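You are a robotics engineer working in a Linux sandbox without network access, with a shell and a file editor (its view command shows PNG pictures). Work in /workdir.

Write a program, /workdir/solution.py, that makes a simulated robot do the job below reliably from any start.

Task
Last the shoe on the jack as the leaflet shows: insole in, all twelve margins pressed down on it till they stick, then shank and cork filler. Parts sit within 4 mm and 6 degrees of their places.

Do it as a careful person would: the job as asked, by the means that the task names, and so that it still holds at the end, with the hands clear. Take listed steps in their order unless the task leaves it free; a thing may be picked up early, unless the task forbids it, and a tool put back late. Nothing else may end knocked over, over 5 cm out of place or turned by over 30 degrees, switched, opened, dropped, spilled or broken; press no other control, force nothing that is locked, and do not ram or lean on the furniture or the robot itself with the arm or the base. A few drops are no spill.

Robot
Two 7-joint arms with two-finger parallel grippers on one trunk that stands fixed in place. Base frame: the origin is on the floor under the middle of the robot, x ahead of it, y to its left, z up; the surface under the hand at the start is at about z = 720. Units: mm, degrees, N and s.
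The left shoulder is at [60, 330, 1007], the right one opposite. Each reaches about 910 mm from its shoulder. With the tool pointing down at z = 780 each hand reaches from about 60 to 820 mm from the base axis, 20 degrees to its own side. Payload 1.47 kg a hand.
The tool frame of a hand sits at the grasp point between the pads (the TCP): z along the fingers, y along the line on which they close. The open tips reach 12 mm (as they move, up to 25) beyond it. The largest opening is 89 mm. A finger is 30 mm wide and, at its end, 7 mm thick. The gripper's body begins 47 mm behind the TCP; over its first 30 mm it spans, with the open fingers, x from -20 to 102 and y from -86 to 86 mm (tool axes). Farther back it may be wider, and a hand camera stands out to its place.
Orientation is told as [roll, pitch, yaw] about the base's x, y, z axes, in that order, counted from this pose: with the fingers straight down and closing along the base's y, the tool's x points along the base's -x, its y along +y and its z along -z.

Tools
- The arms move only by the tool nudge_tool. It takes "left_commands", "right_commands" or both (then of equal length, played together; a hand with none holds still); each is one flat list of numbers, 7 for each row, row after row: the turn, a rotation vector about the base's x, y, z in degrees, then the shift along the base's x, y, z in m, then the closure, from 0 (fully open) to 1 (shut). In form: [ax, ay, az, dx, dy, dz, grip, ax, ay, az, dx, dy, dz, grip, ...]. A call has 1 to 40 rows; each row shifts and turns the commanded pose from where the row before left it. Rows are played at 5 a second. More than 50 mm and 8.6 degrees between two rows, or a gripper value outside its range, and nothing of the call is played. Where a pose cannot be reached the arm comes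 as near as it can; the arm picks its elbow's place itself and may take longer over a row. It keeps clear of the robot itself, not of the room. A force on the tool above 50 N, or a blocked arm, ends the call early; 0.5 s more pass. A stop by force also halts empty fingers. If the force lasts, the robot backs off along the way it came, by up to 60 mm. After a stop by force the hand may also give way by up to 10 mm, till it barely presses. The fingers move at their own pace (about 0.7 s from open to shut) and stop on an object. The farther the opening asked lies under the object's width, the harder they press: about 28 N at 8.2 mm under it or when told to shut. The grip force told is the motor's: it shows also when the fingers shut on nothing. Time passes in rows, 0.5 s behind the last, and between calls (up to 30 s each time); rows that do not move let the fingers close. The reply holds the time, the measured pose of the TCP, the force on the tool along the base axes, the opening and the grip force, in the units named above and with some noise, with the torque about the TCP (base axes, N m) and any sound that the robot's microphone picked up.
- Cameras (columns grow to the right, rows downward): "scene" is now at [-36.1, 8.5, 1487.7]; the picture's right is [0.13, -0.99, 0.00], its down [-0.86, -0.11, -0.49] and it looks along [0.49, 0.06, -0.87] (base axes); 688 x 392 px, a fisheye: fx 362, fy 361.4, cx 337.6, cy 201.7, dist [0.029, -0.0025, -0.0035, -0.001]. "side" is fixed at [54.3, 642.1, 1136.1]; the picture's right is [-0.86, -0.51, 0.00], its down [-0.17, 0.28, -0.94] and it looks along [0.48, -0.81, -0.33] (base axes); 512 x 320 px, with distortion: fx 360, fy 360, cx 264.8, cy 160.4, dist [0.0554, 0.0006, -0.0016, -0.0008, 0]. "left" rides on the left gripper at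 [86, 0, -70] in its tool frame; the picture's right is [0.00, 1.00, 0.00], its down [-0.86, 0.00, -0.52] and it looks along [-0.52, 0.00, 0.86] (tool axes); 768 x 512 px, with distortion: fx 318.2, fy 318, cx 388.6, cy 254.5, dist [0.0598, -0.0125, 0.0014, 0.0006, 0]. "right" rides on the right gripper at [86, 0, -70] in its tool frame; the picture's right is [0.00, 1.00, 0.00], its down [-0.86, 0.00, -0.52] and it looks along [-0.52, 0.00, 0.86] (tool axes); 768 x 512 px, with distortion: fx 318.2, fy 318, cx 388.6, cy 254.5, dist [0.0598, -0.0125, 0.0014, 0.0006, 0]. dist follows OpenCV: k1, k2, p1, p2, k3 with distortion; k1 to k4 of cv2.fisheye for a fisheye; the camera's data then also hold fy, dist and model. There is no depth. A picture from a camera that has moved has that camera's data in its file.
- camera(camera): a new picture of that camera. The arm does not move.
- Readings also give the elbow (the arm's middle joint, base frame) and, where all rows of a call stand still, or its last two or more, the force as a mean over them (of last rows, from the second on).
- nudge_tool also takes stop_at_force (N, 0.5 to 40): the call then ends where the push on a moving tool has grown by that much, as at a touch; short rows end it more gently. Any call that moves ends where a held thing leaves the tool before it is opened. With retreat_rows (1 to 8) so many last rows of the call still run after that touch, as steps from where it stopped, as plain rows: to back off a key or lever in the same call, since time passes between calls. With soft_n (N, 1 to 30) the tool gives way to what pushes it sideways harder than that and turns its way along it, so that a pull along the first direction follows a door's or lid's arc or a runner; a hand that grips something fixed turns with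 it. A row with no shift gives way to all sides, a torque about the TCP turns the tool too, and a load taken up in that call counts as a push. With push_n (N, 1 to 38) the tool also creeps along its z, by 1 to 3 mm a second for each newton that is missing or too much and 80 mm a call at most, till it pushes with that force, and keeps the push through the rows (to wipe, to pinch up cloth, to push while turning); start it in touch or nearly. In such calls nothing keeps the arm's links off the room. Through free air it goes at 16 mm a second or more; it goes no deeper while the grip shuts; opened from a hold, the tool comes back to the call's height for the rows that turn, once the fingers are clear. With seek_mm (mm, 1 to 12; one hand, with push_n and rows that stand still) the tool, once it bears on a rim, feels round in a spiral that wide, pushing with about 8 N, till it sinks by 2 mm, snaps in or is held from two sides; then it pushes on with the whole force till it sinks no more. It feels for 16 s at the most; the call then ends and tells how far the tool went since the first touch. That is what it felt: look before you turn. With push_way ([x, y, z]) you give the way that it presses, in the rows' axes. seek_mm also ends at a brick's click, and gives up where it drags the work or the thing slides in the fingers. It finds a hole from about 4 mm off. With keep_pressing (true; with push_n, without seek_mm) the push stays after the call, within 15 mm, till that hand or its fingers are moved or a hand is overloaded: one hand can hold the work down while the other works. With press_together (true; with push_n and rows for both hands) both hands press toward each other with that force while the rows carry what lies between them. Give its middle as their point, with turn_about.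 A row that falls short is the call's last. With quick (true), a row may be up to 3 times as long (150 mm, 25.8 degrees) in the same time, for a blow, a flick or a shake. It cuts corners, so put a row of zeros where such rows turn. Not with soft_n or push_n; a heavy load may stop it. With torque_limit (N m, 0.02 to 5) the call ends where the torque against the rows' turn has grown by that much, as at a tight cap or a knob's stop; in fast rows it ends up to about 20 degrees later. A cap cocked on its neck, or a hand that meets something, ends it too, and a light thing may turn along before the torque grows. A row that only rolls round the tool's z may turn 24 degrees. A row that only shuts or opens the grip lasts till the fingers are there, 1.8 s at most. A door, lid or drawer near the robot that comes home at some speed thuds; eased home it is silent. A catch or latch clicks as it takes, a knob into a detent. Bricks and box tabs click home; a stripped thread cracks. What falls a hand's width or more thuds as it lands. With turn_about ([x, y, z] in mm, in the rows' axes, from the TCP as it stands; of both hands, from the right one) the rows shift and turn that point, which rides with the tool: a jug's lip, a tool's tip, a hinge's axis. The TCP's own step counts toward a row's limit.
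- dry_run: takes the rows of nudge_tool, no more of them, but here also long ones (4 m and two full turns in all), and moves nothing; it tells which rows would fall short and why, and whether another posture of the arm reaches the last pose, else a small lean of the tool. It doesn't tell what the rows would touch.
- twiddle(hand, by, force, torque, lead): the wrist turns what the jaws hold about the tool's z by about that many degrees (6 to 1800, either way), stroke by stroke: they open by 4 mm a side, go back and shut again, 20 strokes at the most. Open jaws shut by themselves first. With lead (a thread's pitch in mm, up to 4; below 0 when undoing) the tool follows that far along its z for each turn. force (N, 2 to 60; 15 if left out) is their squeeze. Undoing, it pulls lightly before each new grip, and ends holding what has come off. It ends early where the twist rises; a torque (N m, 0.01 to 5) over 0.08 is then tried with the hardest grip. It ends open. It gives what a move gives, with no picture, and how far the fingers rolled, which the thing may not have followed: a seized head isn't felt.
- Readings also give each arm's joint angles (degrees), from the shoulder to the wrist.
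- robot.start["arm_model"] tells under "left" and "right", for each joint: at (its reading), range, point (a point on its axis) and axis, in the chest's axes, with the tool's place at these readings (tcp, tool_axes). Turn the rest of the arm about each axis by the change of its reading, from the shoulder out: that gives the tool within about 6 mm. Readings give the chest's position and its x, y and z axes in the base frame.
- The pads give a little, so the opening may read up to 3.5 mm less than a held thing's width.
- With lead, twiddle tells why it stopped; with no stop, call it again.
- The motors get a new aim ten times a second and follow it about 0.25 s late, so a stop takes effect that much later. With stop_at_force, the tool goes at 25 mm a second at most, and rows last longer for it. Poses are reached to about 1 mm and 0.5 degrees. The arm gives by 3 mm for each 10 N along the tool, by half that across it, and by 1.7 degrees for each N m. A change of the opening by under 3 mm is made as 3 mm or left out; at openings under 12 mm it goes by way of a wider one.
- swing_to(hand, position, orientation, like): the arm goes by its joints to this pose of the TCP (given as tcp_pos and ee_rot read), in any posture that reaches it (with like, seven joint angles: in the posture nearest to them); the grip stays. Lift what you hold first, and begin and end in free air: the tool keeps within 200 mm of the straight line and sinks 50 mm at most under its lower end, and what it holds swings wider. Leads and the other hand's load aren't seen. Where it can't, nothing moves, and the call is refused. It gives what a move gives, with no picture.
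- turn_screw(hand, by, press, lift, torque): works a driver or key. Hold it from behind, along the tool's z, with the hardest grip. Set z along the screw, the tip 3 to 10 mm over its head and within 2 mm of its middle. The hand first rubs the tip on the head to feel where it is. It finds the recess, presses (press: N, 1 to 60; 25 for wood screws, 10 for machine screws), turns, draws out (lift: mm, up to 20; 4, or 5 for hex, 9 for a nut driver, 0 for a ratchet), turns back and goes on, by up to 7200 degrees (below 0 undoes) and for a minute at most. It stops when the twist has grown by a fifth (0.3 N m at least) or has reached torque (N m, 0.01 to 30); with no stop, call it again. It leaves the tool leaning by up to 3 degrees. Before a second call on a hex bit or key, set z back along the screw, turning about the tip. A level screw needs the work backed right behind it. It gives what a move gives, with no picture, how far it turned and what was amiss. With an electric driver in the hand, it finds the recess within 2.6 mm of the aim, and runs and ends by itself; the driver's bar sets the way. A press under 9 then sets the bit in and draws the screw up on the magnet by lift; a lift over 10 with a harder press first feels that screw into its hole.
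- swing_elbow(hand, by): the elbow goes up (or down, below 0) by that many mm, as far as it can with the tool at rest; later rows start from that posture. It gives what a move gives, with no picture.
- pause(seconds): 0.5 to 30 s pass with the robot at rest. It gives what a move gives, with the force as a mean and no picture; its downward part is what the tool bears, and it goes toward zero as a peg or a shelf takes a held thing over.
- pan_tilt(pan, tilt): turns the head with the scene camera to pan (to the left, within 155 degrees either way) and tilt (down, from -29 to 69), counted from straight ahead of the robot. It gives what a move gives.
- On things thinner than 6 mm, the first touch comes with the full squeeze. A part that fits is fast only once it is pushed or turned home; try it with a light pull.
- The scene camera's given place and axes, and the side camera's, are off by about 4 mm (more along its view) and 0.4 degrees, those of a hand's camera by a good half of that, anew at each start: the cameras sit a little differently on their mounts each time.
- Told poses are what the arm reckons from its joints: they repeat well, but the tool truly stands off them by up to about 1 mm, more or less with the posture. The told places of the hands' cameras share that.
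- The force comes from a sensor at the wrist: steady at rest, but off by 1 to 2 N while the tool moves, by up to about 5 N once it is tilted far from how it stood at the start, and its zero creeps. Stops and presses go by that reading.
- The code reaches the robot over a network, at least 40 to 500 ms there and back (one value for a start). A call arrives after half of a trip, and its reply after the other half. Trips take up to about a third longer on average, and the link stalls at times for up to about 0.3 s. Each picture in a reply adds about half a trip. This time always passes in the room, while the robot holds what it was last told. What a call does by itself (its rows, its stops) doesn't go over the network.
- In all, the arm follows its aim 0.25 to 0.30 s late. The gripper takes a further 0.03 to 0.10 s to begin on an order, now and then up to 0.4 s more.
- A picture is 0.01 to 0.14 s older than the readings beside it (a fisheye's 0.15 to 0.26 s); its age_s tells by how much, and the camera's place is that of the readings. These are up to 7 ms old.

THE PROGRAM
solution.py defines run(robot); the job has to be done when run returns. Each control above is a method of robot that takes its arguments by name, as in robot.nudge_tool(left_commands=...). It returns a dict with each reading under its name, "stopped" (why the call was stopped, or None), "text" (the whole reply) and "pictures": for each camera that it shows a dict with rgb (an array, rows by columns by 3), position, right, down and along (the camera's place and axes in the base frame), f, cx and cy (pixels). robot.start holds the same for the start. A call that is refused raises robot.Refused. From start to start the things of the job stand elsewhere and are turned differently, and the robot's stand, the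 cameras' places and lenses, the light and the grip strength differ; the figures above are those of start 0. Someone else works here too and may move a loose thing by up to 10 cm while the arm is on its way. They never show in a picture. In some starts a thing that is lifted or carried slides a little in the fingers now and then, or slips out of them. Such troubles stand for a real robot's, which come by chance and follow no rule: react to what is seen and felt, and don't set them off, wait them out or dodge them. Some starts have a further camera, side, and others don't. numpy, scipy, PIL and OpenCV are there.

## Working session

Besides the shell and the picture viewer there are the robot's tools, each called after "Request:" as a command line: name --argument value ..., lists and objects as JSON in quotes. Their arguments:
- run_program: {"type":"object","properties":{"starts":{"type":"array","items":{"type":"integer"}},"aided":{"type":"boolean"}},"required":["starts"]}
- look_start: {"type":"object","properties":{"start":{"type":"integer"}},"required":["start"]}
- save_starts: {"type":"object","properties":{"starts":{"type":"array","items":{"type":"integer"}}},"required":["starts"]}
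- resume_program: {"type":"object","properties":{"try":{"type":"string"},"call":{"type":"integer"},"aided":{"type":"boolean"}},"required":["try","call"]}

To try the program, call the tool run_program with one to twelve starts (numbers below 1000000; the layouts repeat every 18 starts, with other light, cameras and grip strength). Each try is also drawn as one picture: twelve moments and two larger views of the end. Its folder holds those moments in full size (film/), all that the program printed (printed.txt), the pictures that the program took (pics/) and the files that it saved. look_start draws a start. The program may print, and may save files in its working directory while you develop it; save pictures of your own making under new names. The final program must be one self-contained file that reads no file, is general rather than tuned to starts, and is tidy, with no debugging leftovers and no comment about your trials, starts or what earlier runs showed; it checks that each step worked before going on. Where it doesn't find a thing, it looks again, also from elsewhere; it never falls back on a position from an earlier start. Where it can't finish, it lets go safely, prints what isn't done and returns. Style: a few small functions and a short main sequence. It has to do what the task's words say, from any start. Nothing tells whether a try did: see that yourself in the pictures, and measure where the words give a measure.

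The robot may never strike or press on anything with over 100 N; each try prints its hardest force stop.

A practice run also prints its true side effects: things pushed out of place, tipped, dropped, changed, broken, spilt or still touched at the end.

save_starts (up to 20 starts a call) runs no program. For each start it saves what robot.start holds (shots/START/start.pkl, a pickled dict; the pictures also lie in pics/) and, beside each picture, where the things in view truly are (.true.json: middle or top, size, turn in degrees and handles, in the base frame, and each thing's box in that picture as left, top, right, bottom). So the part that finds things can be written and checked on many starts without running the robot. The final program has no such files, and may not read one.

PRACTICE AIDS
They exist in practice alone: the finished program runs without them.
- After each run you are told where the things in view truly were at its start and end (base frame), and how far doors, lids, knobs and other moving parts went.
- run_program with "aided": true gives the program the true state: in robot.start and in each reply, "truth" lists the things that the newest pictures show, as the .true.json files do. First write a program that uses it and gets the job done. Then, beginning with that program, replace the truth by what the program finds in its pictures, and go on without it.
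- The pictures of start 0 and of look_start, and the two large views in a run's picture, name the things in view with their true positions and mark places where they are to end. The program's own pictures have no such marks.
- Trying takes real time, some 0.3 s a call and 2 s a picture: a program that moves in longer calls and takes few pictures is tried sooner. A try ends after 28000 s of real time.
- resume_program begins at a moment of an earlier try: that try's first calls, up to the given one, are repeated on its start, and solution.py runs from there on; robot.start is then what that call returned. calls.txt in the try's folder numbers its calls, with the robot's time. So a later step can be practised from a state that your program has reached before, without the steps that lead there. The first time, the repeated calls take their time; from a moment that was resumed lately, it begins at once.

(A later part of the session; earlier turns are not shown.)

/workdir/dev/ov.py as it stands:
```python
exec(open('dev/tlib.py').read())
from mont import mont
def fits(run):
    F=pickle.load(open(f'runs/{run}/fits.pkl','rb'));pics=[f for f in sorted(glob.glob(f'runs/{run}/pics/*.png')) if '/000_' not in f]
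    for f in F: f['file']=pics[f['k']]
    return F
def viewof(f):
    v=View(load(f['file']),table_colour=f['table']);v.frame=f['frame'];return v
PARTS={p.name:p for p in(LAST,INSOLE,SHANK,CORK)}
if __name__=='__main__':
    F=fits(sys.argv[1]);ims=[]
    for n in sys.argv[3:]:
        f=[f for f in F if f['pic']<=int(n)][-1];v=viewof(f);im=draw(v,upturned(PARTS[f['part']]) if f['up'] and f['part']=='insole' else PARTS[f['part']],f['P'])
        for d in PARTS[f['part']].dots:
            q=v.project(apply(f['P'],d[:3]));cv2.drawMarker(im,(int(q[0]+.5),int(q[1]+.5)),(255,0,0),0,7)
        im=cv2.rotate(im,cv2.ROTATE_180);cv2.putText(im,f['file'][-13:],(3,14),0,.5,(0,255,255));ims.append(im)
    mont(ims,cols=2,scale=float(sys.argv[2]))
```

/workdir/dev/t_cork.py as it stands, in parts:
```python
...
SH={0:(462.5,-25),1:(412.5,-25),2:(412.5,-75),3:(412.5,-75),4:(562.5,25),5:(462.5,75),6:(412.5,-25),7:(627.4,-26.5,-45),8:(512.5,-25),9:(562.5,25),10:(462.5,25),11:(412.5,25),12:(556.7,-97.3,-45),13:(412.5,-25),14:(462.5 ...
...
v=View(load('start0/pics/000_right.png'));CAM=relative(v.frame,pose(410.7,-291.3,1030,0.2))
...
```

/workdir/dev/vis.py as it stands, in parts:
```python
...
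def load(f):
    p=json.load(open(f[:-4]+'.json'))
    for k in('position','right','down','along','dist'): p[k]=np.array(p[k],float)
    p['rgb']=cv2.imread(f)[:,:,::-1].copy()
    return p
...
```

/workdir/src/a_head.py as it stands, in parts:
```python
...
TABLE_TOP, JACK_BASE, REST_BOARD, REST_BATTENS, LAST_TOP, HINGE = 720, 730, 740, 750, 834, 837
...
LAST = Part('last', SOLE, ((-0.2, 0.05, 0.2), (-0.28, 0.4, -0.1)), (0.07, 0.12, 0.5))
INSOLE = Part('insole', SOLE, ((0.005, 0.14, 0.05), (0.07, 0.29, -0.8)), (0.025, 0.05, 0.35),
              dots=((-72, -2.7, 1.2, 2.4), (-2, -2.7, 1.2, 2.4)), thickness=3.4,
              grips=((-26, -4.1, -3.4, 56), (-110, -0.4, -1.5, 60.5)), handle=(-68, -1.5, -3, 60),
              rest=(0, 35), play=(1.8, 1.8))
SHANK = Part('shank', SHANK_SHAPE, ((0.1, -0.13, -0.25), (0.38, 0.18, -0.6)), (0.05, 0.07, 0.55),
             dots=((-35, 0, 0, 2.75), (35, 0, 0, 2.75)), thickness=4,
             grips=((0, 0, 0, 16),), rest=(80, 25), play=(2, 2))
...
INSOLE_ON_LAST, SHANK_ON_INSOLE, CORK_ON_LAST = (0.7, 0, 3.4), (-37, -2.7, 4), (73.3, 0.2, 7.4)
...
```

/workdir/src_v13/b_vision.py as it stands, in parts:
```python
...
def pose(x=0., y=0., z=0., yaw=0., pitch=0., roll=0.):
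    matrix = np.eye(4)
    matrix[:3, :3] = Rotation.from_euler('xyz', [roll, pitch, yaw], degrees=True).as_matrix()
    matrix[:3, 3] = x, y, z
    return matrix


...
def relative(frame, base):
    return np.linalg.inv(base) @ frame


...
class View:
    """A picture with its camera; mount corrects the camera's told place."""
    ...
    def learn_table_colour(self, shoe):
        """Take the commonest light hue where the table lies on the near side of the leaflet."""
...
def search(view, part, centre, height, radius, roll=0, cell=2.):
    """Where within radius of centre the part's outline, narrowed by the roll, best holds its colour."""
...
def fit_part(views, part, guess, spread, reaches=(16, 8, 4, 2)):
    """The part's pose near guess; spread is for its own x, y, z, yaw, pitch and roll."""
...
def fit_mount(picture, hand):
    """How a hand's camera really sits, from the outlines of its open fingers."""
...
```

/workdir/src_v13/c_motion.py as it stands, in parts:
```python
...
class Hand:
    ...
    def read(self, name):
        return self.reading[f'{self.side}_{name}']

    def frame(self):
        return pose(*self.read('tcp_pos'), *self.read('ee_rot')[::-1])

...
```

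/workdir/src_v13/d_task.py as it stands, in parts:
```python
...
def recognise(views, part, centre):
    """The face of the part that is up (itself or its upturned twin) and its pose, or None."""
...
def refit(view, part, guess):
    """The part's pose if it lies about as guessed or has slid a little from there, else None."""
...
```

View /tmp/a.png

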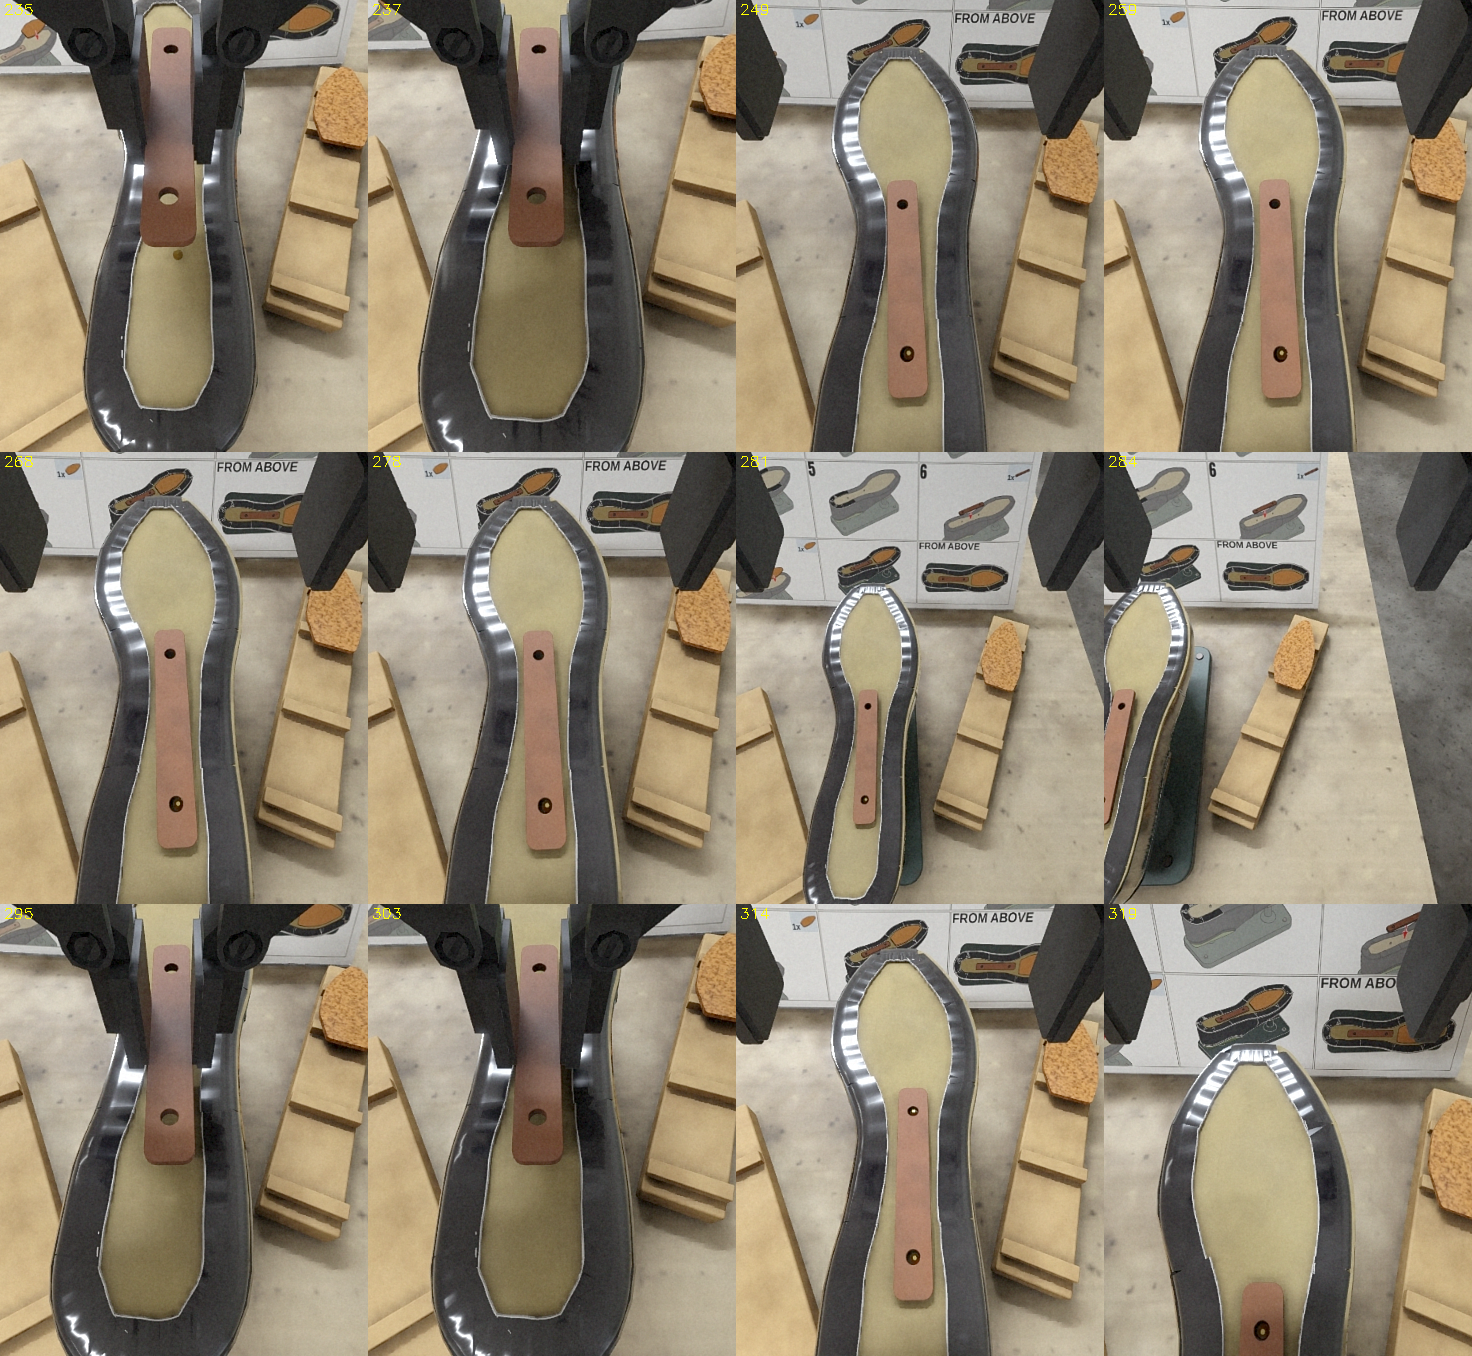

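```bash
cd /workdir && cat dev/t_cork.py; cat dev/hook.py; cat dev/build.sh; cat runs/070_start130018/pics/237_right.json
```

```text
import sys;A=sys.argv;sys.argv=['x']
exec(open('dev/ov.py').read().split("if __name__")[0])
exec(''.join(open(f'src/{n}.py').read() for n in('a_head','b_vision','c_motion','d_task')))
from multiprocessing import Pool
cv2.setNumThreads(1)
SH={0:(462.5,-25),1:(412.5,-25),2:(412.5,-75),3:(412.5,-75),4:(562.5,25),5:(462.5,75),6:(412.5,-25),7:(627.4,-26.5,-45),8:(512.5,-25),9:(562.5,25),10:(462.5,25),11:(412.5,25),12:(556.7,-97.3,-45),13:(412.5,-25),14:(462.5,-75),15:(462.5,-75),16:(512.5,-25),17:(462.5,-125)}
T={'064':{110016:(534,-24),110017:(485,-25),110018:(485,-74),110019:(486,-76),110020:(634,26),110021:(535,76),110022:(485,-25),110023:(677,-78),110024:(585,-25)},
'065':{110025:(634,26),110026:(535,25),110027:(484,25),110028:(608,-150),110029:(485,-25),110030:(535,-75),110031:(535,-76),110032:(584,-26),110033:(536,-125)},
'066':{110018:(484,-76),110020:(633,24),110021:(536,74)},
'067':{120006:(535,-25),120007:(485,-26),120010:(635,23),120011:(534,73),120012:(484,-28),120013:(678,-78),120015:(635,25),120017:(485,22),120018:(607,-150),120019:(485,-26),120021:(535,-75),120023:(535,-126)}}
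TOOL=np.eye(4);TOOL[:3]=np.column_stack([[0,1,0],[.857,0,.515],[.515,0,-.857],[-86,0,70]])
def job(a):
    r,s=a;d=f'runs/{r}_start{s}';x,y,*w=SH[s%18];true=pose(x,y,LAST_TOP,*w)
    P=[f for f in sorted(glob.glob(d+'/pics/*_right.png')) if '/000_' not in f]
    p=load(P[0]);told=View(p).frame
    hand=pose(*(told[:3,3]+[86,0,-70]))
    c=json.load(open(P[0][:-4]+'.json'))
    hand=told@np.linalg.inv(CAM)
    mount,sh=fit_mount(p,hand);v=View(p);v.learn_table_colour(true);tc=v.table_colour
    V=lambda f:View(load(f),mount,tc)
    g=search(V(P[1]),LAST,true[:2,3],LAST_TOP,60)[1]
    shoe,_=fit_part([V(P[2])],LAST,g,(4,4,.01,3,.01,.01))
    cork=refit(V(P[-1]),CORK,shoe@pose(72.8,0,7.4))
    return dict(run=d,mount=mount,tc=tc,shoe=shoe,true=true,cork=cork,tcork=apply(np.linalg.inv(true),[*T[r][s],LAST_TOP+7.4]),P=P)
f=fits('062_start30013')[0];CAM=None
import inspect as I
v=View(load('start0/pics/000_right.png'));CAM=relative(v.frame,pose(410.7,-291.3,1030,0.2))
if __name__=='__main__':
    with Pool() as p: R=p.map(job,[(r,s) for r in T for s in T[r]],chunksize=1)
    pickle.dump(R,open('/tmp/cork.pkl','wb'))
    for o in R:
        m=par(relative(o['cork'],o['shoe']@pose(72.8,0,7.4)));t=o['tcork'][:2]-[72.8,0];e=par(relative(o['shoe'],o['true']))
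        print(o['run'][5:].replace('_start',' '),'meas %5.1f %5.1f z %4.1f roll %4.1f| true %5.1f %5.1f | m-t %5.1f %5.1f | shoe %4.1f %4.1f %4.1f'%(*m[:3],m[5],*t,*(m[:2]-t),*e[:2],e[3]))


# ================= dev hook
import pickle as _pk
np.set_printoptions(precision=1,suppress=True,linewidth=200)
_NAME={'insole':'riveted insole board','shank':'wooden shank','cork filler':'cork filler'}
_S=dict(all={},n=0,truth={},t=0,fits=[])
def _par(M): return np.r_[M[:3,3],Rotation.from_matrix(M[:3,:3]).as_euler('xyz',degrees=True)[::-1]]
class _R:
    def __init__(s,r): s._r=r; s.start=r.start; s.Refused=r.Refused
    def __getattr__(s,k):
        f=getattr(s._r,k)
        def g(**kw):
            _S['n']+=1;r=f(**kw)
            if k=='camera': _S['pic']=_S['n'];_S['k']=_S.get('k',-1)+1
            if r.get('truth'): _S['truth']={t['name']:t for t in r['truth']};_S.setdefault('all',{}).update(_S['truth'])
            if k=='swing_to' and kw['like']!=PARKED_JOINTS: print(' ',_S['n'],'UNBEND',kw['hand'],r[kw['hand']+'_tcp_pos'],r[kw['hand']+'_joint angles'],r['stopped'])
            if k=='nudge_tool': _S['j4']=min(_S.get('j4',999),r['left_joint angles'][3],r['right_joint angles'][3]);_S['j7']=max(_S.get('j7',0),abs(r['left_joint angles'][6]),abs(r['right_joint angles'][6]))
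            if k=='nudge_tool':
                h='left' if 'left_commands' in kw else 'right';_S['t']=r['t']
                short=[str(v)[:70] for q,v in r.items() if 'out of reach' in q]
                if short: print(' ',_S['n'],'SHORT',short)
                if (r['stopped'] and not(kw.get('stop_at_force')==2 and 'changed by' in r['stopped'] and r[h+'_gripper_width']<2)) or short or ('push_n' in kw and (kw['push_n']!=10 or abs(r[h+'_wrist_force'][2]-10)>2.5 or abs(r[h+'_ee_rot'][1])>2)) or 'sound' in r['text'].lower() or 'heard' in r['text'].lower():
                    ex=[l[:90] for l in r['text'].split('\n') if not l.startswith(('t:','left','right','chest','head','stop'))]
                    print(' ',_S['n'],'t',r['t'],h,r[h+'_tcp_pos'],r[h+'_ee_rot'],'F',r[h+'_wrist_force'],'w',r[h+'_gripper_width'],(r['stopped'] or '').replace('the force on the tool changed by as much as','touch'+' '*99)[11:110].strip(),ex or '')
            return r
        return g
def _wrap(name,show):
    f=globals()[name]
    def g(*a,**k):
        r=f(*a,**k);show(r,*a,**k);return r
    globals()[name]=g
def _err(part,P):
    t=_S['truth'].get(_NAME.get(part.name))
    return f"true {t['centre']} yaw {t['yaw']} tilt {t['tilt']}" if t else ''
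def _fit(r,views,part,guess,*a):
    P,s=r
    if len(views)==1 and len(a)!=2 or part.outline is None: print(_S['n'],'fit',part.name,_par(P),'share %.2f'%s,_err(part,P))
    _S['fits'].append(dict(pic=_S['pic'],k=_S['k'],part=part.name,up=not any(part.outline is o for o in(SOLE,CORK_SHAPE,SHANK_SHAPE,None)),rivets=part.outline is None,frame=views[-1].frame,frames=[v.frame for v in views],table=views[0].table_colour,guess=guess,P=P,share=s,truth=_S['truth'],args=a))
_wrap('fit_part',_fit)
_wrap('refit',lambda r,v,p,g:print(_S['n'],'refit',p.name,None if r is None else _par(relative(r,g))))
_wrap('fit_mount',lambda r,*a:print(_S['n'],'mount',_par(r[0]),round(r[1],2)))
def _rec(r,views,part,c):
    F=[f for f in _S['fits'] if f['pic']==_S['pic']]
    best=[max([f['share'] for f in F if f['up']==u],default=0) for u in(False,True)]
    print(_S['n'],'recognise',part.name,None if r is None else('DOWN' if r[0] is not part else 'up'),'' if r is None else _par(r[1]),'shares %.2f %.2f'%tuple(best),len(F),_err(part,None))
_wrap('recognise',_rec)
_wrap('plan',lambda r,b,p,f,pl,stuck:print(_S['n'],'plan NONE',_par(relative(f,b.shoe))) if r is None else print(_S['n'],'plan',r[0].side,r[1][0][0],r[1][1],'shift',None if r[2] is None else r[2][:2]@b.shoe[:2,:2],'at',_par(relative(f,b.shoe))[[0,1,3]],'clear %.1f'%clearance(b,grasp(f,*r[1]),r[1][0][3]+7),'stuck' if stuck else ''))
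_wrap('take',lambda r,h,p,*a:print(_S['n'],'took',p.name,'w',h.read('gripper_width'),None if r is None else _par(r)))
_wrap('hand_over',lambda r,g,h,p,*a:print(_S['n'],'handed',p.name,'w',h.read('gripper_width'),None if r is None else _par(r)))
_wrap('put',lambda r,h,p,held,place,*a:print(_S['n'],'put',p.name,r,'place',_par(h.shoe@place)))
_wrap('settle',lambda r,h,p,*a:print(_S['n'],'settle',p.name,None if r is None else _par(r)))
_wrap('rub',lambda r,h,t,f,m=None,*a,**k:print(_S['n'],'rub',_par(t),f,None if m is None else _par(m@t)-_par(t)))
_wrap('find_rivets',lambda r,h:print(_S['n'],'rivets',_par(r)))
def _keep(r,b):
    _S.setdefault('states',{})[_S['n']]=dict(shoe=b.shoe,shoe_top=b.shoe_top,rest_slid=b.rest_slid,rest=b.rest and tuple(b.rest),hands=[{k:getattr(h,k) for k in('opening','mount','table_colour','shoe')} for h in b.hands]);print(_S['n'],'STATE')
    _pk.dump(_S['states'],open('states.pkl','wb'))
for _n in('find_shoe','lay_insole','last_margins','lay_shank'): _wrap(_n,_keep)
_wrap('standing_margins',lambda r,*a:print(_S['n'],'standing',r,{k[10:-7]:v['now'] for k,v in _S['truth'].items() if 'now' in v and k[10:-7] in a[1]}))
def _end(robot):
    T={t['name']:t for t in robot.camera(camera='scene').get('truth',[])};T={**_S['all'],**T}
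    A,B=[],[]
    for g in MARGINS:
        for n,m in g.items():
            t=T.get(f'jack shoe {n} margin')
            if t: A.append(complex(m[0],29 if n=='inner waist' else m[1]));B.append(complex(*t['pivot'][:2]))
    if not A: return
    A=np.array(A);B=np.array(B);r=((B-B.mean())*np.conj(A-A.mean())).sum();y=45*round(np.degrees(np.angle(r))/45);r=np.exp(1j*np.radians(y));c=B.mean()-r*A.mean()
    o=[]
    for n,p in(('riveted insole board',0),('wooden shank',-37-2.4j),('cork filler',72.8-.3j)):
        t=T[n];e=(complex(*t['centre'][:2])-c)/r-p;o.append('%s(%.1f,%.1f z%d y%d t%d)'%(n[:1],e.real,e.imag,t['centre'][2],t['yaw']-y,t['tilt']))
    print('END t%d'%_S['t'],*o,'up',[k[10:-7] for k,t in T.items() if t.get('now',0)>2 and 'margin' in k])
_run=run
def run(robot):
    import sys,io,contextlib
    with open('log.txt','w') as f,contextlib.redirect_stdout(f):
        try: _run(_R(robot));_end(robot)
        finally: _pk.dump(_S['fits'],open('fits.pkl','wb'))
    print([l[:120] for l in open('log.txt') if 'Not done' in l or 'UNBEND' in l or 'SHORT' in l],'j4',_S.get('j4'),'j7',_S.get('j7'))
#!/bin/bash
cd /workdir; cat src/a_head.py src/b_vision.py src/c_motion.py src/d_task.py $1 > solution.py; python3 -c "import ast;ast.parse(open('solution.py').read())"
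{"position": [440.2, 17.5, 941.2], "right": [0.0012, 0.9984, 0.0578], "down": [0.8576, -0.0308, 0.5134], "along": [0.5142, 0.0489, -0.8563], "f": 318.2, "cx": 388.6, "cy": 254.5, "fy": 318.0, "dist": [0.0598, -0.0125, 0.0014, 0.0006, 0], "model": "radial", "age_s": 0.042}
```

```bash
cd /workdir && ls runs/*/log.txt | sed 's/_start.*//' | uniq -c | tail -30; python3 - <<'E'
import glob,re
for f in sorted(glob.glob('runs/0[5-6]*/log.txt')):
    L=open(f).read().split('\n')
    try:
        i=next(k for k,l in enumerate(L) if ' rivets ' in l)
    except StopIteration: continue
    J=[k for k,l in enumerate(L) if 'settle shank' in l]
    if not J: continue
    seg=L[i:J[-1]+1]
    slides=sum(1 for l in seg if ' rub ' in l and not l.endswith('None'))
    end=[l for l in L if l.startswith('END')]
    print(f[5:-8].replace('_start',' '),'slides',slides,'lays',len(J),L[J[-1]].split('shank')[1],end[0][8:60] if end else '')
E
```

```text
      6 runs/019
      6 runs/021
      6 runs/022
      6 runs/023
      6 runs/024
      1 runs/025
      3 runs/026
      2 runs/027
      4 runs/028
      1 runs/029
      4 runs/030
      6 runs/033
     12 runs/034
      4 runs/035
      4 runs/036
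      4 runs/037
      6 runs/039
      8 runs/040
      6 runs/041
     12 runs/042
      4 runs/043
      4 runs/044
      4 runs/045
      4 runs/046
      3 runs/047
      1 runs/049
      1 runs/051
      6 runs/052
      4 runs/058
      2 runs/062
051 60019 slides 0 lays 1  True  r(0.1,-0.4 z838 y-1 t0) w(0.3,-0.8 z839 y-1 t0) c(-
052 70006 slides 0 lays 1  True 
052 70009 slides 0 lays 1  True 
052 70011 slides 0 lays 1  True 
052 70014 slides 0 lays 1  True 
052 70027 slides 0 lays 1  True 
052 70032 slides 0 lays 1  True 
058 80019 slides 0 lays 1  [-0.  -0.4 -0.9 -0.   0.5 -0.4] 
058 90009 slides 0 lays 1  [ 0.6 -0.7 -0.8 -0.3 -0.1 -0.1] 
058 90027 slides 0 lays 1  [ 0.3 -0.1 -0.7 -0.2 -0.1 -0.5] 
058 90045 slides 1 lays 1  [-0.7 -0.3 -1.7 -0.1  0.  -0.6] 
062 100012 slides 1 lays 2  [-0.2  0.3 -0.7  0.1  0.9 -0.1] 
062 30013 slides 0 lays 1  [ 0.4  0.5 -1.2 -0.2  0.1  0.1] 
```

```bash
cd /workdir && bash dev/build.sh dev/hook.py && echo ok; for d in runs/06[4-9]_* runs/070_*; do echo -n "${d#runs/}:$(wc -l < $d/calls.txt) "; done
```

```text
ok
064_start110016:232 064_start110017:216 064_start110018:232 064_start110019:218 064_start110020:258 064_start110021:279 064_start110022:241 064_start110023:247 064_start110024:217 065_start110025:224 065_start110026:216 065_start110027:231 065_start110028:232 065_start110029:231 065_start110030:225 065_start110031:217 065_start110032:217 065_start110033:227 066_start110018:231 066_start110020:238 066_start110021:267 067_start120006:231 067_start120007:216 067_start120010:252 067_start120011:233 067_start120012:231 067_start120013:247 067_start120015:223 067_start120017:231 067_start120018:242 067_start120019:239 067_start120021:230 067_start120023:217 068_start110020:256 068_start120012:234 068_start120017:234 069_start110020:256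 070_start130016:234 070_start130017:220 070_start130018:317 070_start130019:235 070_start130021:254 070_start130022:220 070_start130023:228 070_start130024:219 070_start130026:270 070_start130027:243 070_start130028:220 070_start130030:220 
```

Request:
run_program --starts '[130018,130026]'

```text
start 130018: the program ran to its end; ended at 432 s after 256 calls; force stops 0; side effects: none; picture: runs/071_start130018/film.png
truly, at the start (base frame, mm): riveted insole board middle [496.0, 140.0, 754.0], turned 27.0 degrees; wooden shank middle [529.0, -75.0, 752.0], turned -21.0 degrees; cork filler middle [666.0, -129.0, 752.0], turned -21.0 degrees; jack shoe inner heel corner margin middle [434.0, 56.0, 847.0], turned to 102.0 degrees (shut 0.0, open 102.0); jack shoe heel back margin middle [416.0, 25.0, 847.0], turned to 102.0 degrees (shut 0.0, open 102.0); jack shoe inner quarter margin middle [479.0, 60.0, 847.0], turned to 102.0 degrees (shut 0.0, open 102.0); jack shoe outer heel corner margin middle [434.0, -5.0, 847.0], turned to 102.0 degrees (shut 0.0, open 102.0); jack shoe outer quarter margin middle [478.0, -11.0, 846.0], turned to 102.0 degrees (shut 0.0, open 102.0); jack shoe inner waist margin middle [543.0, 58.0, 848.0], turned to 102.0 degrees (shut 0.0, open 102.0); jack shoe outer waist margin middle [543.0, -15.0, 847.0], turned to 102.0 degrees (shut 0.0, open 102.0); jack shoe inner ball margin middle [612.0, 72.0, 849.0], turned to 102.0 degrees (shut 0.0, open 102.0); jack shoe outer ball margin middle [614.0, -24.0, 848.0], turned to 102.0 degrees (shut 0.0, open 102.0); insole rest middle [496.0, 141.0, 735.0], turned 27.0 degrees; jack shoe inner toe margin middle [675.0, 64.0, 847.0], turned to 102.0 degrees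 (shut 0.0, open 102.0); jack shoe outer toe margin middle [675.0, -8.0, 847.0], turned to 102.0 degrees (shut 0.0, open 102.0); jack shoe toe tip margin middle [708.0, 28.0, 846.0], turned to 102.0 degrees (shut 0.0, open 102.0)
truly, at the end (base frame, mm): riveted insole board middle [562.0, 25.0, 838.0], turned -1.0 degrees; wooden shank middle [525.0, 23.0, 839.0], turned -1.0 degrees; cork filler middle [635.0, 24.0, 839.0], turned 0.0 degrees; jack shoe inner heel corner margin middle [441.0, 43.0, 839.0], turned to 0.5 degrees (shut 0.0, open 102.0); jack shoe inner quarter margin middle [478.0, 46.0, 839.0], turned to 0.5 degrees (shut 0.0, open 102.0); jack shoe heel back margin middle [430.0, 25.0, 839.0], turned to 0.5 degrees (shut 0.0, open 102.0); insole rest middle [496.0, 141.0, 735.0], turned 27.0 degrees; jack shoe outer heel corner margin middle [441.0, 7.0, 839.0], turned to 0.5 degrees (shut 0.0, open 102.0); jack shoe inner waist margin middle [544.0, 43.0, 839.0], turned to 0.5 degrees (shut 0.0, open 102.0); jack shoe outer quarter margin middle [479.0, 2.0, 839.0], turned to 0.5 degrees (shut 0.0, open 102.0)
truly, parts that move: jack shoe inner heel corner margin turns from 0 (shut) to 102 (open) degrees: 102 at the start, -0 to 102 on the way, 0.5 at the end; jack shoe heel back margin turns from 0 (shut) to 102 (open) degrees: 102 at the start, -0 to 102 on the way, 0.5 at the end; jack shoe inner quarter margin turns from 0 (shut) to 102 (open) degrees: 102 at the start, -0 to 102 on the way, 0.5 at the end; jack shoe outer heel corner margin turns from 0 (shut) to 102 (open) degrees: 102 at the start, -0 to 102 on the way, 0.5 at the end; jack shoe outer quarter margin turns from 0 (shut) to 102 (open) degrees: 102 at the start, -0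 to 102 on the way, 0.5 at the end; jack shoe inner waist margin turns from 0 (shut) to 102 (open) degrees: 102 at the start, -0 to 109.3 on the way, 0.5 at the end; jack shoe outer waist margin turns from 0 (shut) to 102 (open) degrees: 102 at the start, -0 to 108.6 on the way, 0.5 at the end; jack shoe inner ball margin turns from 0 (shut) to 102 (open) degrees: 102 at the start, -0 to 102 on the way, 0.5 at the end
[] j4 41.5 j7 175.3

start 130026: the program ran to its end; ended at 398 s after 242 calls; force stops 0; side effects: none; picture: runs/071_start130026/film.png
truly, at the start (base frame, mm): riveted insole board middle [586.0, 17.0, 754.0], turned -38.0 degrees; wooden shank middle [361.0, -118.0, 752.0], turned -22.0 degrees; cork filler middle [497.0, -174.0, 752.0], turned -22.0 degrees; jack shoe outer ball margin middle [559.0, -168.0, 848.0], turned to 102.0 degrees (shut 0.0, open 102.0); jack shoe inner heel corner margin middle [488.0, 15.0, 847.0], turned to 102.0 degrees (shut 0.0, open 102.0); jack shoe inner quarter margin middle [522.0, -14.0, 847.0], turned to 102.0 degrees (shut 0.0, open 102.0); jack shoe heel back margin middle [453.0, 6.0, 847.0], turned to 102.0 degrees (shut 0.0, open 102.0); jack shoe outer waist margin middle [515.0, -111.0, 847.0], turned to 102.0 degrees (shut 0.0, open 102.0); jack shoe outer toe margin middle [613.0, -201.0, 847.0], turned to 102.0 degrees (shut 0.0, open 102.0); jack shoe outer heel corner margin middle [445.0, -28.0, 847.0], turned to 102.0 degrees (shut 0.0, open 102.0); jack shoe inner waist margin middle [566.0, -61.0, 848.0], turned to 102.0 degrees (shut 0.0, open 102.0); jack shoe outer quarter margin middle [472.0, -63.0, 846.0], turned to 102.0 degrees (shut 0.0, open 102.0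); jack shoe toe tip margin middle [662.0, -198.0, 846.0], turned to 102.0 degrees (shut 0.0, open 102.0); jack shoe inner ball margin middle [625.0, -99.0, 849.0], turned to 102.0 degrees (shut 0.0, open 102.0); jack shoe inner toe margin middle [664.0, -149.0, 847.0], turned to 102.0 degrees (shut 0.0, open 102.0); filler rest middle [435.0, -149.0, 735.0], turned -22.0 degrees
truly, at the end (base frame, mm): riveted insole board middle [557.0, -97.0, 838.0], turned -45.0 degrees; wooden shank middle [528.0, -73.0, 839.0], turned -45.0 degrees; cork filler middle [607.0, -149.0, 839.0], turned -46.0 degrees; jack shoe outer ball margin middle [569.0, -158.0, 839.0], turned to 0.5 degrees (shut 0.0, open 102.0); jack shoe outer waist margin middle [525.0, -103.0, 839.0], turned to 0.5 degrees (shut 0.0, open 102.0); filler rest middle [428.0, -156.0, 735.0], turned -22.0 degrees; jack shoe outer toe margin middle [617.0, -189.0, 839.0], turned to 0.6 degrees (shut 0.0, open 102.0); jack shoe outer quarter margin middle [481.0, -55.0, 839.0], turned to 0.5 degrees (shut 0.0, open 102.0); jack shoe outer heel corner margin middle [458.0, -24.0, 839.0], turned to 0.5 degrees (shut 0.0, open 102.0); jack shoe inner waist margin middle [557.0, -72.0, 839.0], turned to 0.5 degrees (shut 0.0, open 102.0); jack shoe toe tip margin middle [653.0, -189.0, 839.0], turned to 0.5 degrees (shut 0.0, open 102.0); jack shoe heel back margin middle [463.0, -4.0, 839.0], turned to 0.5 degrees (shut 0.0, open 102.0); jack shoe inner ball margin middle [617.0, -112.0, 839.0], turned to 0.5 degrees (shut 0.0, open 102.0); jack shoe inner quarter margin middle [512.0, -22.0, 839.0], turned to 0.5 degrees (shut 0.0, open 102.0); jack shoe inner toe margin middle [652.0, -155.0, 839.0], turned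 to 0.5 degrees (shut 0.0, open 102.0); jack shoe inner heel corner margin middle [483.0, 2.0, 839.0], turned to 0.5 degrees (shut 0.0, open 102.0)
truly, parts that move: jack shoe outer ball margin turns from 0 (shut) to 102 (open) degrees: 102 at the start, -0 to 102 on the way, 0.5 at the end; jack shoe inner heel corner margin turns from 0 (shut) to 102 (open) degrees: 102 at the start, -0 to 102.3 on the way, 0.5 at the end; jack shoe inner quarter margin turns from 0 (shut) to 102 (open) degrees: 102 at the start, -0 to 102 on the way, 0.5 at the end; jack shoe heel back margin turns from 0 (shut) to 102 (open) degrees: 102 at the start, -0 to 102 on the way, 0.5 at the end; jack shoe outer waist margin turns from 0 (shut) to 102 (open) degrees: 102 at the start, -0 to 102 on the way, 0.5 at the end; jack shoe outer toe margin turns from 0 (shut) to 102 (open) degrees: 102 at the start, -0 to 102 on the way, 0.6 at the end; jack shoe outer heel corner margin turns from 0 (shut) to 102 (open) degrees: 102 at the start, -0 to 102.2 on the way, 0.5 at the end; jack shoe inner waist margin turns from 0 (shut) to 102 (open) degrees: 102 at the start, -0 to 102 on the way, 0.5 at the end
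[] j4 49.1 j7 175.6
```

```bash
cd /workdir && cp /tmp/final_v13.py solution.py; for s in 130018 130026; do echo == $s; awk '/rivets/{p=1} p' runs/071_start$s/log.txt | grep -v ' fit ' | cut -c1-170 | head -60; done
```

```text
== 130018
176 rivets [-1.1  0.6  3.4 -0.3  0.   0. ]
185 recognise shank up [529.9 -76.7 753.4 -21.8  -0.6  -6.5] shares 0.95 0.00 1 
186 plan right 0 0 shift None at [ -31.2 -100.3  -21.4] clear 7.2 
189 refit shank [-2.1  0.7  1.1  0.3  0.2  2.5]
194 refit shank [ 0.7  0.6  0.1 -0.5 -0.5  0.4]
196 refit shank [-0.6 -0.3  0.8  0.1  0.4  1.2]
196 took shank w 16.0 [ -1.3   0.4 -12.3  -0.3  -0.8  -2.2]
199 refit shank [ 0.1  0.1 -0.1  0.2 -0.  -0.6]
201 refit shank [-0.1 -0.2  0.1 -0.2  0.   0.1]
  202 t 347.2 right [525.9, 21.8, 864.8] [2.5, 0.9, -0.5] F [-0.5, -0.4, 0.9] w 16.0 row 8 (right hand): touch 
204 put shank True place [524.7  22.7 841.4  -1.   -0.   -0. ]
  207 t 358.3 right [525.1, 23.0, 865.1] [0.2, -0.1, -0.6] F [-0.1, -0.2, 0.7] w 0.0 row 14 (right hand): touch 
  208 t 361.0 right [525.2, 23.1, 865.0] [0.2, -0.1, -0.6] F [-1.2, -1.0, 3.7] w 0.0  
209 rub [524.7  22.7 866.4  -0.6   0.    0. ] 4 None
212 refit shank [ 0.3  0.7 -0.8  0.  -0.1 -0.4]
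212 settle shank [ 0.3  0.7 -0.8  0.  -0.1 -0.4]
212 STATE
225 recognise cork filler up [ 667.1 -130.1  753.1  -21.6   -1.    -1.3] shares 1.00 0.77 2 
226 plan right -7 0 shift None at [ 106.5 -152.8  -21.2] clear 45.9 
229 refit cork filler [-1.4  0.8  0.9  0.   1.1  2.3]
234 refit cork filler [-0.7  0.2 -0.3 -0.2 -1.8 -0.6]
236 refit cork filler [ 0.3  0.3  0.1 -0.1  0.2  0.1]
236 took cork filler w 47.2 [  5.8  -0.2 -11.6  -3.   -1.5   0.4]
239 refit cork filler [-0.4 -0.8 -0.8 -0.  -0.   0. ]
241 refit cork filler [ 1.   0.2 -0.1  0.1 -0.1 -0.3]
  242 t 409.6 right [630.5, 24.7, 863.6] [-0.3, 1.6, 2.2] F [-0.2, 0.0, 0.3] w 47.2 row 9 (right hand): touch 
244 put cork filler True place [636.2  24.4 841.4  -0.7  -0.   -0. ]
  247 t 420.4 right [636.3, 24.7, 865.1] [0.2, -0.2, 2.7] F [-0.1, -0.5, 0.2] w 0.0 row 13 (right hand): touch 
  248 t 423.1 right [636.4, 24.8, 865.1] [0.2, -0.2, 2.7] F [-1.8, -1.5, 4.0] w 0.0  
249 rub [636.2  24.4 866.4   2.7   0.    0. ] 4 None
253 refit cork filler [-0.3 -0.5 -0.9 -0.  -0.8  0.8]
253 settle cork filler [-0.3 -0.5 -0.9 -0.  -0.8  0.8]
== 130026
149 rivets [-0.4 -0.9  3.4 -0.7  0.   0. ]
158 recognise shank up [ 360.6 -119.   753.7  -22.2    1.7   -9.4] shares 0.93 0.00 1 
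159 plan right 0 0 shift None at [-124.5 -153.4   22.7] clear 61.5 
162 refit shank [ 1.1 -0.  -2.5 -0.9 -1.1  2.3]
  164 t 268.2 right [361.3, -119.9, 764.8] [0.0, -0.1, -22.6] F [-0.2, 0.5, 0.4] w 22.8 row 11 (right hand): touch 
168 refit shank [-0.1  0.4  0.2 -0.1 -0.5  3.1]
170 refit shank [ 0.5  0.7  1.1  0.1 -0.1  0.9]
170 took shank w 15.6 [  0.5   1.3 -12.4  -0.2  -0.1  -3.1]
173 refit shank [-0.6 -0.5 -1.7 -0.  -0.2  1.5]
175 refit shank [-0.2  0.2  0.8  0.1  0.5  0.6]
  176 t 290.3 right [528.6, -75.0, 860.6] [1.4, 0.1, -46.0] F [-0.4, 0.5, 0.6] w 15.6 row 15 (right hand): touch 
178 put shank True place [529.3 -74.7 841.4 -46.1   0.   -0. ]
  181 t 301.1 right [529.4, -74.9, 861.4] [0.2, -0.1, -46.0] F [-0.5, 0.7, 0.4] w 0.0 row 15 (right hand): touch 
  182 t 303.7 right [529.7, -74.8, 861.3] [0.2, 0.0, -46.0] F [-2.1, -0.1, 4.0] w 0.0  
183 rub [529.3 -74.7 866.4 -46.    0.    0. ] 4 None
186 refit shank [-0.2  1.  -4.4  0.7  0.5 -0.5]
186 settle shank [-0.2  1.  -4.4  0.7  0.5 -0.5]
186 STATE
198 recognise cork filler up [ 497.8 -175.6  752.1  -22.1    1.1    0.4] shares 0.97 0.79 2 
199 plan right -7 0 shift [  0. -15.] at [ 12.6 -96.7  22.8] clear -3.6 
  203 t 335.7 right [435.8, -150.7, 763.5] [-0.1, 0.0, -22.0] F [-0.9, 0.6, 0.2] w 0.0 row 13 (right hand): touch 
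  204 t 338.3 right [435.8, -150.7, 763.5] [-0.1, 0.0, -22.0] F [-3.9, -0.9, 7.9] w 0.0  
  205 t 340.4 right [429.1, -158.0, 763.4] [0.5, -0.3, -22.0] F [2.3, 4.1, 6.6] w 0.0  
206 rub [ 435.7 -150.4  765.   -22.1    0.     0. ] 8 [-10.6 -10.6  -0.    0.    0.    0. ]
212 recognise cork filler up [ 490.8 -182.5  752.2  -21.6    1.1   -0.9] shares 0.97 0.80 2 
213 plan right -7 0 shift None at [  12.5 -106.5   23.3] clear 6.5 
216 refit cork filler [ 1.1 -1.7 -2.1 -0.9 -0.7  1.5]
221 refit cork filler [-0.8  0.8 -0.5  0.4 -2.1 -0.7]
223 refit cork filler [ 0.5  0.7  0.8 -0.2  0.1 -0.2]
223 took cork filler w 47.2 [  6.2   0.9 -12.1  -2.4  -1.7  -0.6]
226 refit cork filler [-0.6 -0.4 -0.4  0.2  0.3  0.8]
228 refit cork filler [-0.2  0.3  0.  -0.  -0.4 -0.7]
  229 t 376.9 right [605.1, -148.7, 859.6] [0.3, 1.6, -43.1] F [-0.4, 1.1, 0.0] w 47.2 row 13 (right hand): touch 
231 put cork filler True place [ 609.8 -150.8  841.4  -45.4    0.    -0. ]
  234 t 388.0 right [610.1, -150.5, 860.9] [-0.3, 0.0, -43.1] F [-0.9, 0.7, 0.2] w 0.0 row 16 (right hand): touch 
  235 t 390.6 right [610.4, -150.4, 860.8] [-0.2, 0.0, -43.0] F [-3.1, -0.1, 5.1] w 0.0  
236 rub [ 609.8 -150.8  866.4  -43.     0.     0. ] 4 None
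239 refit cork filler [-0.3 -0.2 -5.7 -0.7 -0.5  1.7]
239 settle cork filler [-0.3 -0.2 -5.7 -0.7 -0.5  1.7]
```

```bash
cd /workdir && cat > dev/t_shank.py <<'E'
import sys;A=sys.argv;sys.argv=['x']
exec(open('dev/t_cork.py').read().split("if __name__=='__main__':\n    with Pool")[0].split("\n",1)[1])
np.set_printoptions(precision=1,suppress=True,linewidth=200)
d='runs/070_start130018';s=130018
x,y,*w=SH[s%18];true=pose(x,y,LAST_TOP,*w)
P=[f for f in sorted(glob.glob(d+'/pics/*_right.png')) if '/000_' not in f]
p=load(P[0]);hand=View(p).frame@np.linalg.inv(CAM)
mount,sh=fit_mount(p,hand);v=View(p);v.learn_table_colour(true);tc=v.table_colour
V=lambda n:View(load(f'{d}/pics/{n}_right.png'),mount,tc)
H=lambda n:View(load(f'{d}/pics/{n}_right.png')).frame@np.linalg.inv(CAM)
g=search(V('013'),LAST,true[:2,3],LAST_TOP,60)[1]
shoe,_=fit_part([V('017')],LAST,g,(4,4,.01,3,.01,.01))
print('shoe',par(relative(shoe,true)))
riv,sh=fit_part([V('209')],INSOLE._replace(outline=None),shoe@pose(z=3.4),(2,2,.01,.7,.01,.01),(12,6,3,2))
print('rivets',par(relative(riv,shoe)),sh)
target=riv@pose(*SHANK_ON_INSOLE)
f=recognise([V('216'),V('219')],SHANK,np.array([529,-75.]))[1];print('found',par(f))
f=refit(V('224'),SHANK,f);print('224',par(f),'hand',par(H('224')))
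held=pose(0,0,-12.4)
for n in ('229','231','235','237'):
    s_=refit(V(n),SHANK,H(n)@held);held=relative(s_,H(n));print(n,'held',par(held),'hand',par(H(n)),'vs target',par(relative(s_,target)))
for n in ('249','259','268','278','314'):
    print(n,par(relative(refit(V(n),SHANK,target),target)))
held=pose(0,0,-12.4)
for n in ('295','297','300','303'):
    s_=refit(V(n),SHANK,H(n)@held);held=relative(s_,H(n));print(n,'held',par(held),'hand',par(H(n)),'vs target',par(relative(s_,target)))
E
python3 dev/t_shank.py
```

```text
shoe [ 0.7 -1.   0.  -0.5 -0.   0. ]
rivets [-0.6 -0.5  3.4 -0.1 -0.   0. ] 0.7916666666666666
found [529.9 -76.9 754.2 -21.6   0.1  -6.5]
224 [528.3 -75.3 753.9 -21.5  -0.6  -4.2] hand [528.6 -76.7 797.2 -21.5  -0.1   0.1]
229 held [  0.2   0.1 -13.5  -0.4  -0.1  -0.5] hand [528.4 -75.1 787.1 -21.4  -0.1   0.1] vs target [  4.1 -96.2 -67.8 -21.3  -0.2  -0.4]
231 held [  0.    0.2 -13.4  -0.3  -0.2  -1.5] hand [528.8 -74.9 924.9 -21.5  -0.    0.1] vs target [  4.3 -95.9  70.1 -21.3  -0.3  -1.4]
235 held [ -0.2   0.1 -13.3  -0.4  -0.2  -2.1] hand [524.6  19.8 904.1  -0.6   0.2   2.7] vs target [-1.1 -0.7 49.5 -0.5  0.1  0.7]
237 held [ -0.2   0.2 -13.1  -0.4  -0.1  -2.7] hand [525.4  20.6 871.1  -0.1   0.2   3.4] vs target [-0.4  0.4 16.6  0.1  0.2  0.7]
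249 [ 0.2  2.2  2.2  2.5 -2.5 -0.3]
259 [-0.5 -0.3  2.1  2.3 -2.7 -0.4]
268 [-0.1 -0.1  2.1  2.2 -3.  -0.5]
278 [-0.  -0.1  2.   2.3 -2.7 -0.1]
314 [ 0.2 -1.4 -0.8 -0.7 -0.6 -1. ]
295 held [ -0.6   0.1 -21.5  -0.4  -3.2  -2.8] hand [525.1  21.2 885.4   1.8   0.1  -0.1] vs target [-1.1 -0.  22.5  1.9 -3.1 -2.9]
297 held [ -0.6   0.  -21.7  -0.4  -3.5  -3. ] hand [524.9  21.2 925.8   1.7  -0.    0.1] vs target [-1.2  0.  62.7  1.9 -3.5 -3. ]
300 held [ -0.7   0.1 -21.4  -0.4  -3.2  -3.9] hand [528.3  19.  911.7   0.4   3.5   3.6] vs target [ 0.8 -0.7 49.   0.4  0.4 -0.3]
303 held [ -0.7   0.1 -21.3  -0.4  -3.1  -2.9] hand [527.1  20.  878.8  -0.1   3.2   3.2] vs target [-0.3  0.1 16.2 -0.1  0.2  0.3]
```

```bash
cd /workdir && python3 - <<'E'
import glob,re
n=0
for f in sorted(glob.glob('runs/0[2-7]*/log.txt')):
    L=open(f).read().split('\n')
    P=[k for k,l in enumerate(L) if 'put shank' in l]
    J=[k for k,l in enumerate(L) if 'settle shank' in l]
    if not J or not P: continue
    n+=1
    seg=L[P[0]:J[-1]+1]
    ev=[]
    for l in seg:
        if 'refit shank' in l: ev.append(re.sub(r'\s+',' ',l.split('shank')[1]))
        elif ' rub ' in l and not l.endswith('None'): ev.append('SLIDE')
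        elif 'put shank' in l: ev.append('PUT')
        elif 'took' in l: ev.append('TOOK')
    if len(ev)>2:
        end=[l for l in L if l.startswith('END')]
        print(f[5:-8].replace('_start',' '),*ev[:14],'|',end[0][8:60] if end else '')
print(n)
E
```

```text
035 10 PUT  [ 4.2 0. 4.2 -0.1 0.2 -0.4] SLIDE  [ 0.9 0.2 -0.2 -0.2 -0.2 -0.1] |  r(0.6,0.0 z838 y0 t0) w(1.6,0.4 z839 y-1 t0) c(1.8,
035 8 PUT  [-2.6 2.8 1.2 -0.3 -1.7 -6.6] SLIDE  [ 1. 0.2 -0.3 -0.4 0.5 -0.4] |  r(0.5,0.0 z838 y-1 t0) w(0.5,0.4 z839 y-1 t0) c(-0.
036 12 PUT  [ -1.9 4.7 -0.5 -0.1 -2.9 -17. ] SLIDE  [-0.1 0.2 -0.1 -0.1 0.4 -0.3] |  r(0.1,-0.9 z838 y0 t0) w(-0.4,-0.6 z839 y0 t0) c(-0
036 3 PUT  [-4.8 3.9 0.9 -0.7 -1.4 -3. ]  [-0.8 -0.1 0.9 -0.4 -1.3 -3. ] SLIDE  [-2.1 3.6 0.5 -0.1 -1.7 -3.7] SLIDE  [ 2.5 -0.4 -1.1 -0.1 0.1 -0.2] SLIDE  [ 0.3 0. -0.7 -0.2 0.6 -0.8] |  r(-0.5,-1.0 z838 y0 t0) w(-1.5,-1.6 z839 y0 t0) c(-
036 7 PUT  [-2.6 2.4 -1.1 0. -2.7 -7.1] SLIDE  [ 0.7 0.4 -1.1 0. 0.5 -0.5] |  r(0.1,1.0 z838 y0 t0) w(-0.4,1.3 z839 y0 t0) c(0.8,
047 11 PUT  [ 0.2 -0. -0.9 -0.2 -0.5 1. ] TOOK  [ 0.1 -0.3 -0.6 -0.2 -0.2 0.9] TOOK SLIDE  [-0.2 -0.1 -0.3 -0. -0. -0.5] |  r(0.6,0.0 z838 y-1 t0) w(-0.4,0.4 z839 y-1 t0) c(-0
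058 90045 PUT  [ 0. 2.1 -1.7 -0.2 0.1 -0.6] SLIDE  [-0.7 -0.3 -1.7 -0.1 0. -0.6] | 
062 100012 PUT  [ 0.3 -0.3 1.2 -0.2 -2.8 -0.3]  [-0. 0.4 -0.5 0.3 1.3 0.7] TOOK  [-0. -0.3 -0.5 -0.3 -0.3 2.1] TOOK SLIDE  [-0.2 0.3 -0.7 0.1 0.9 -0.1] | 
122
```

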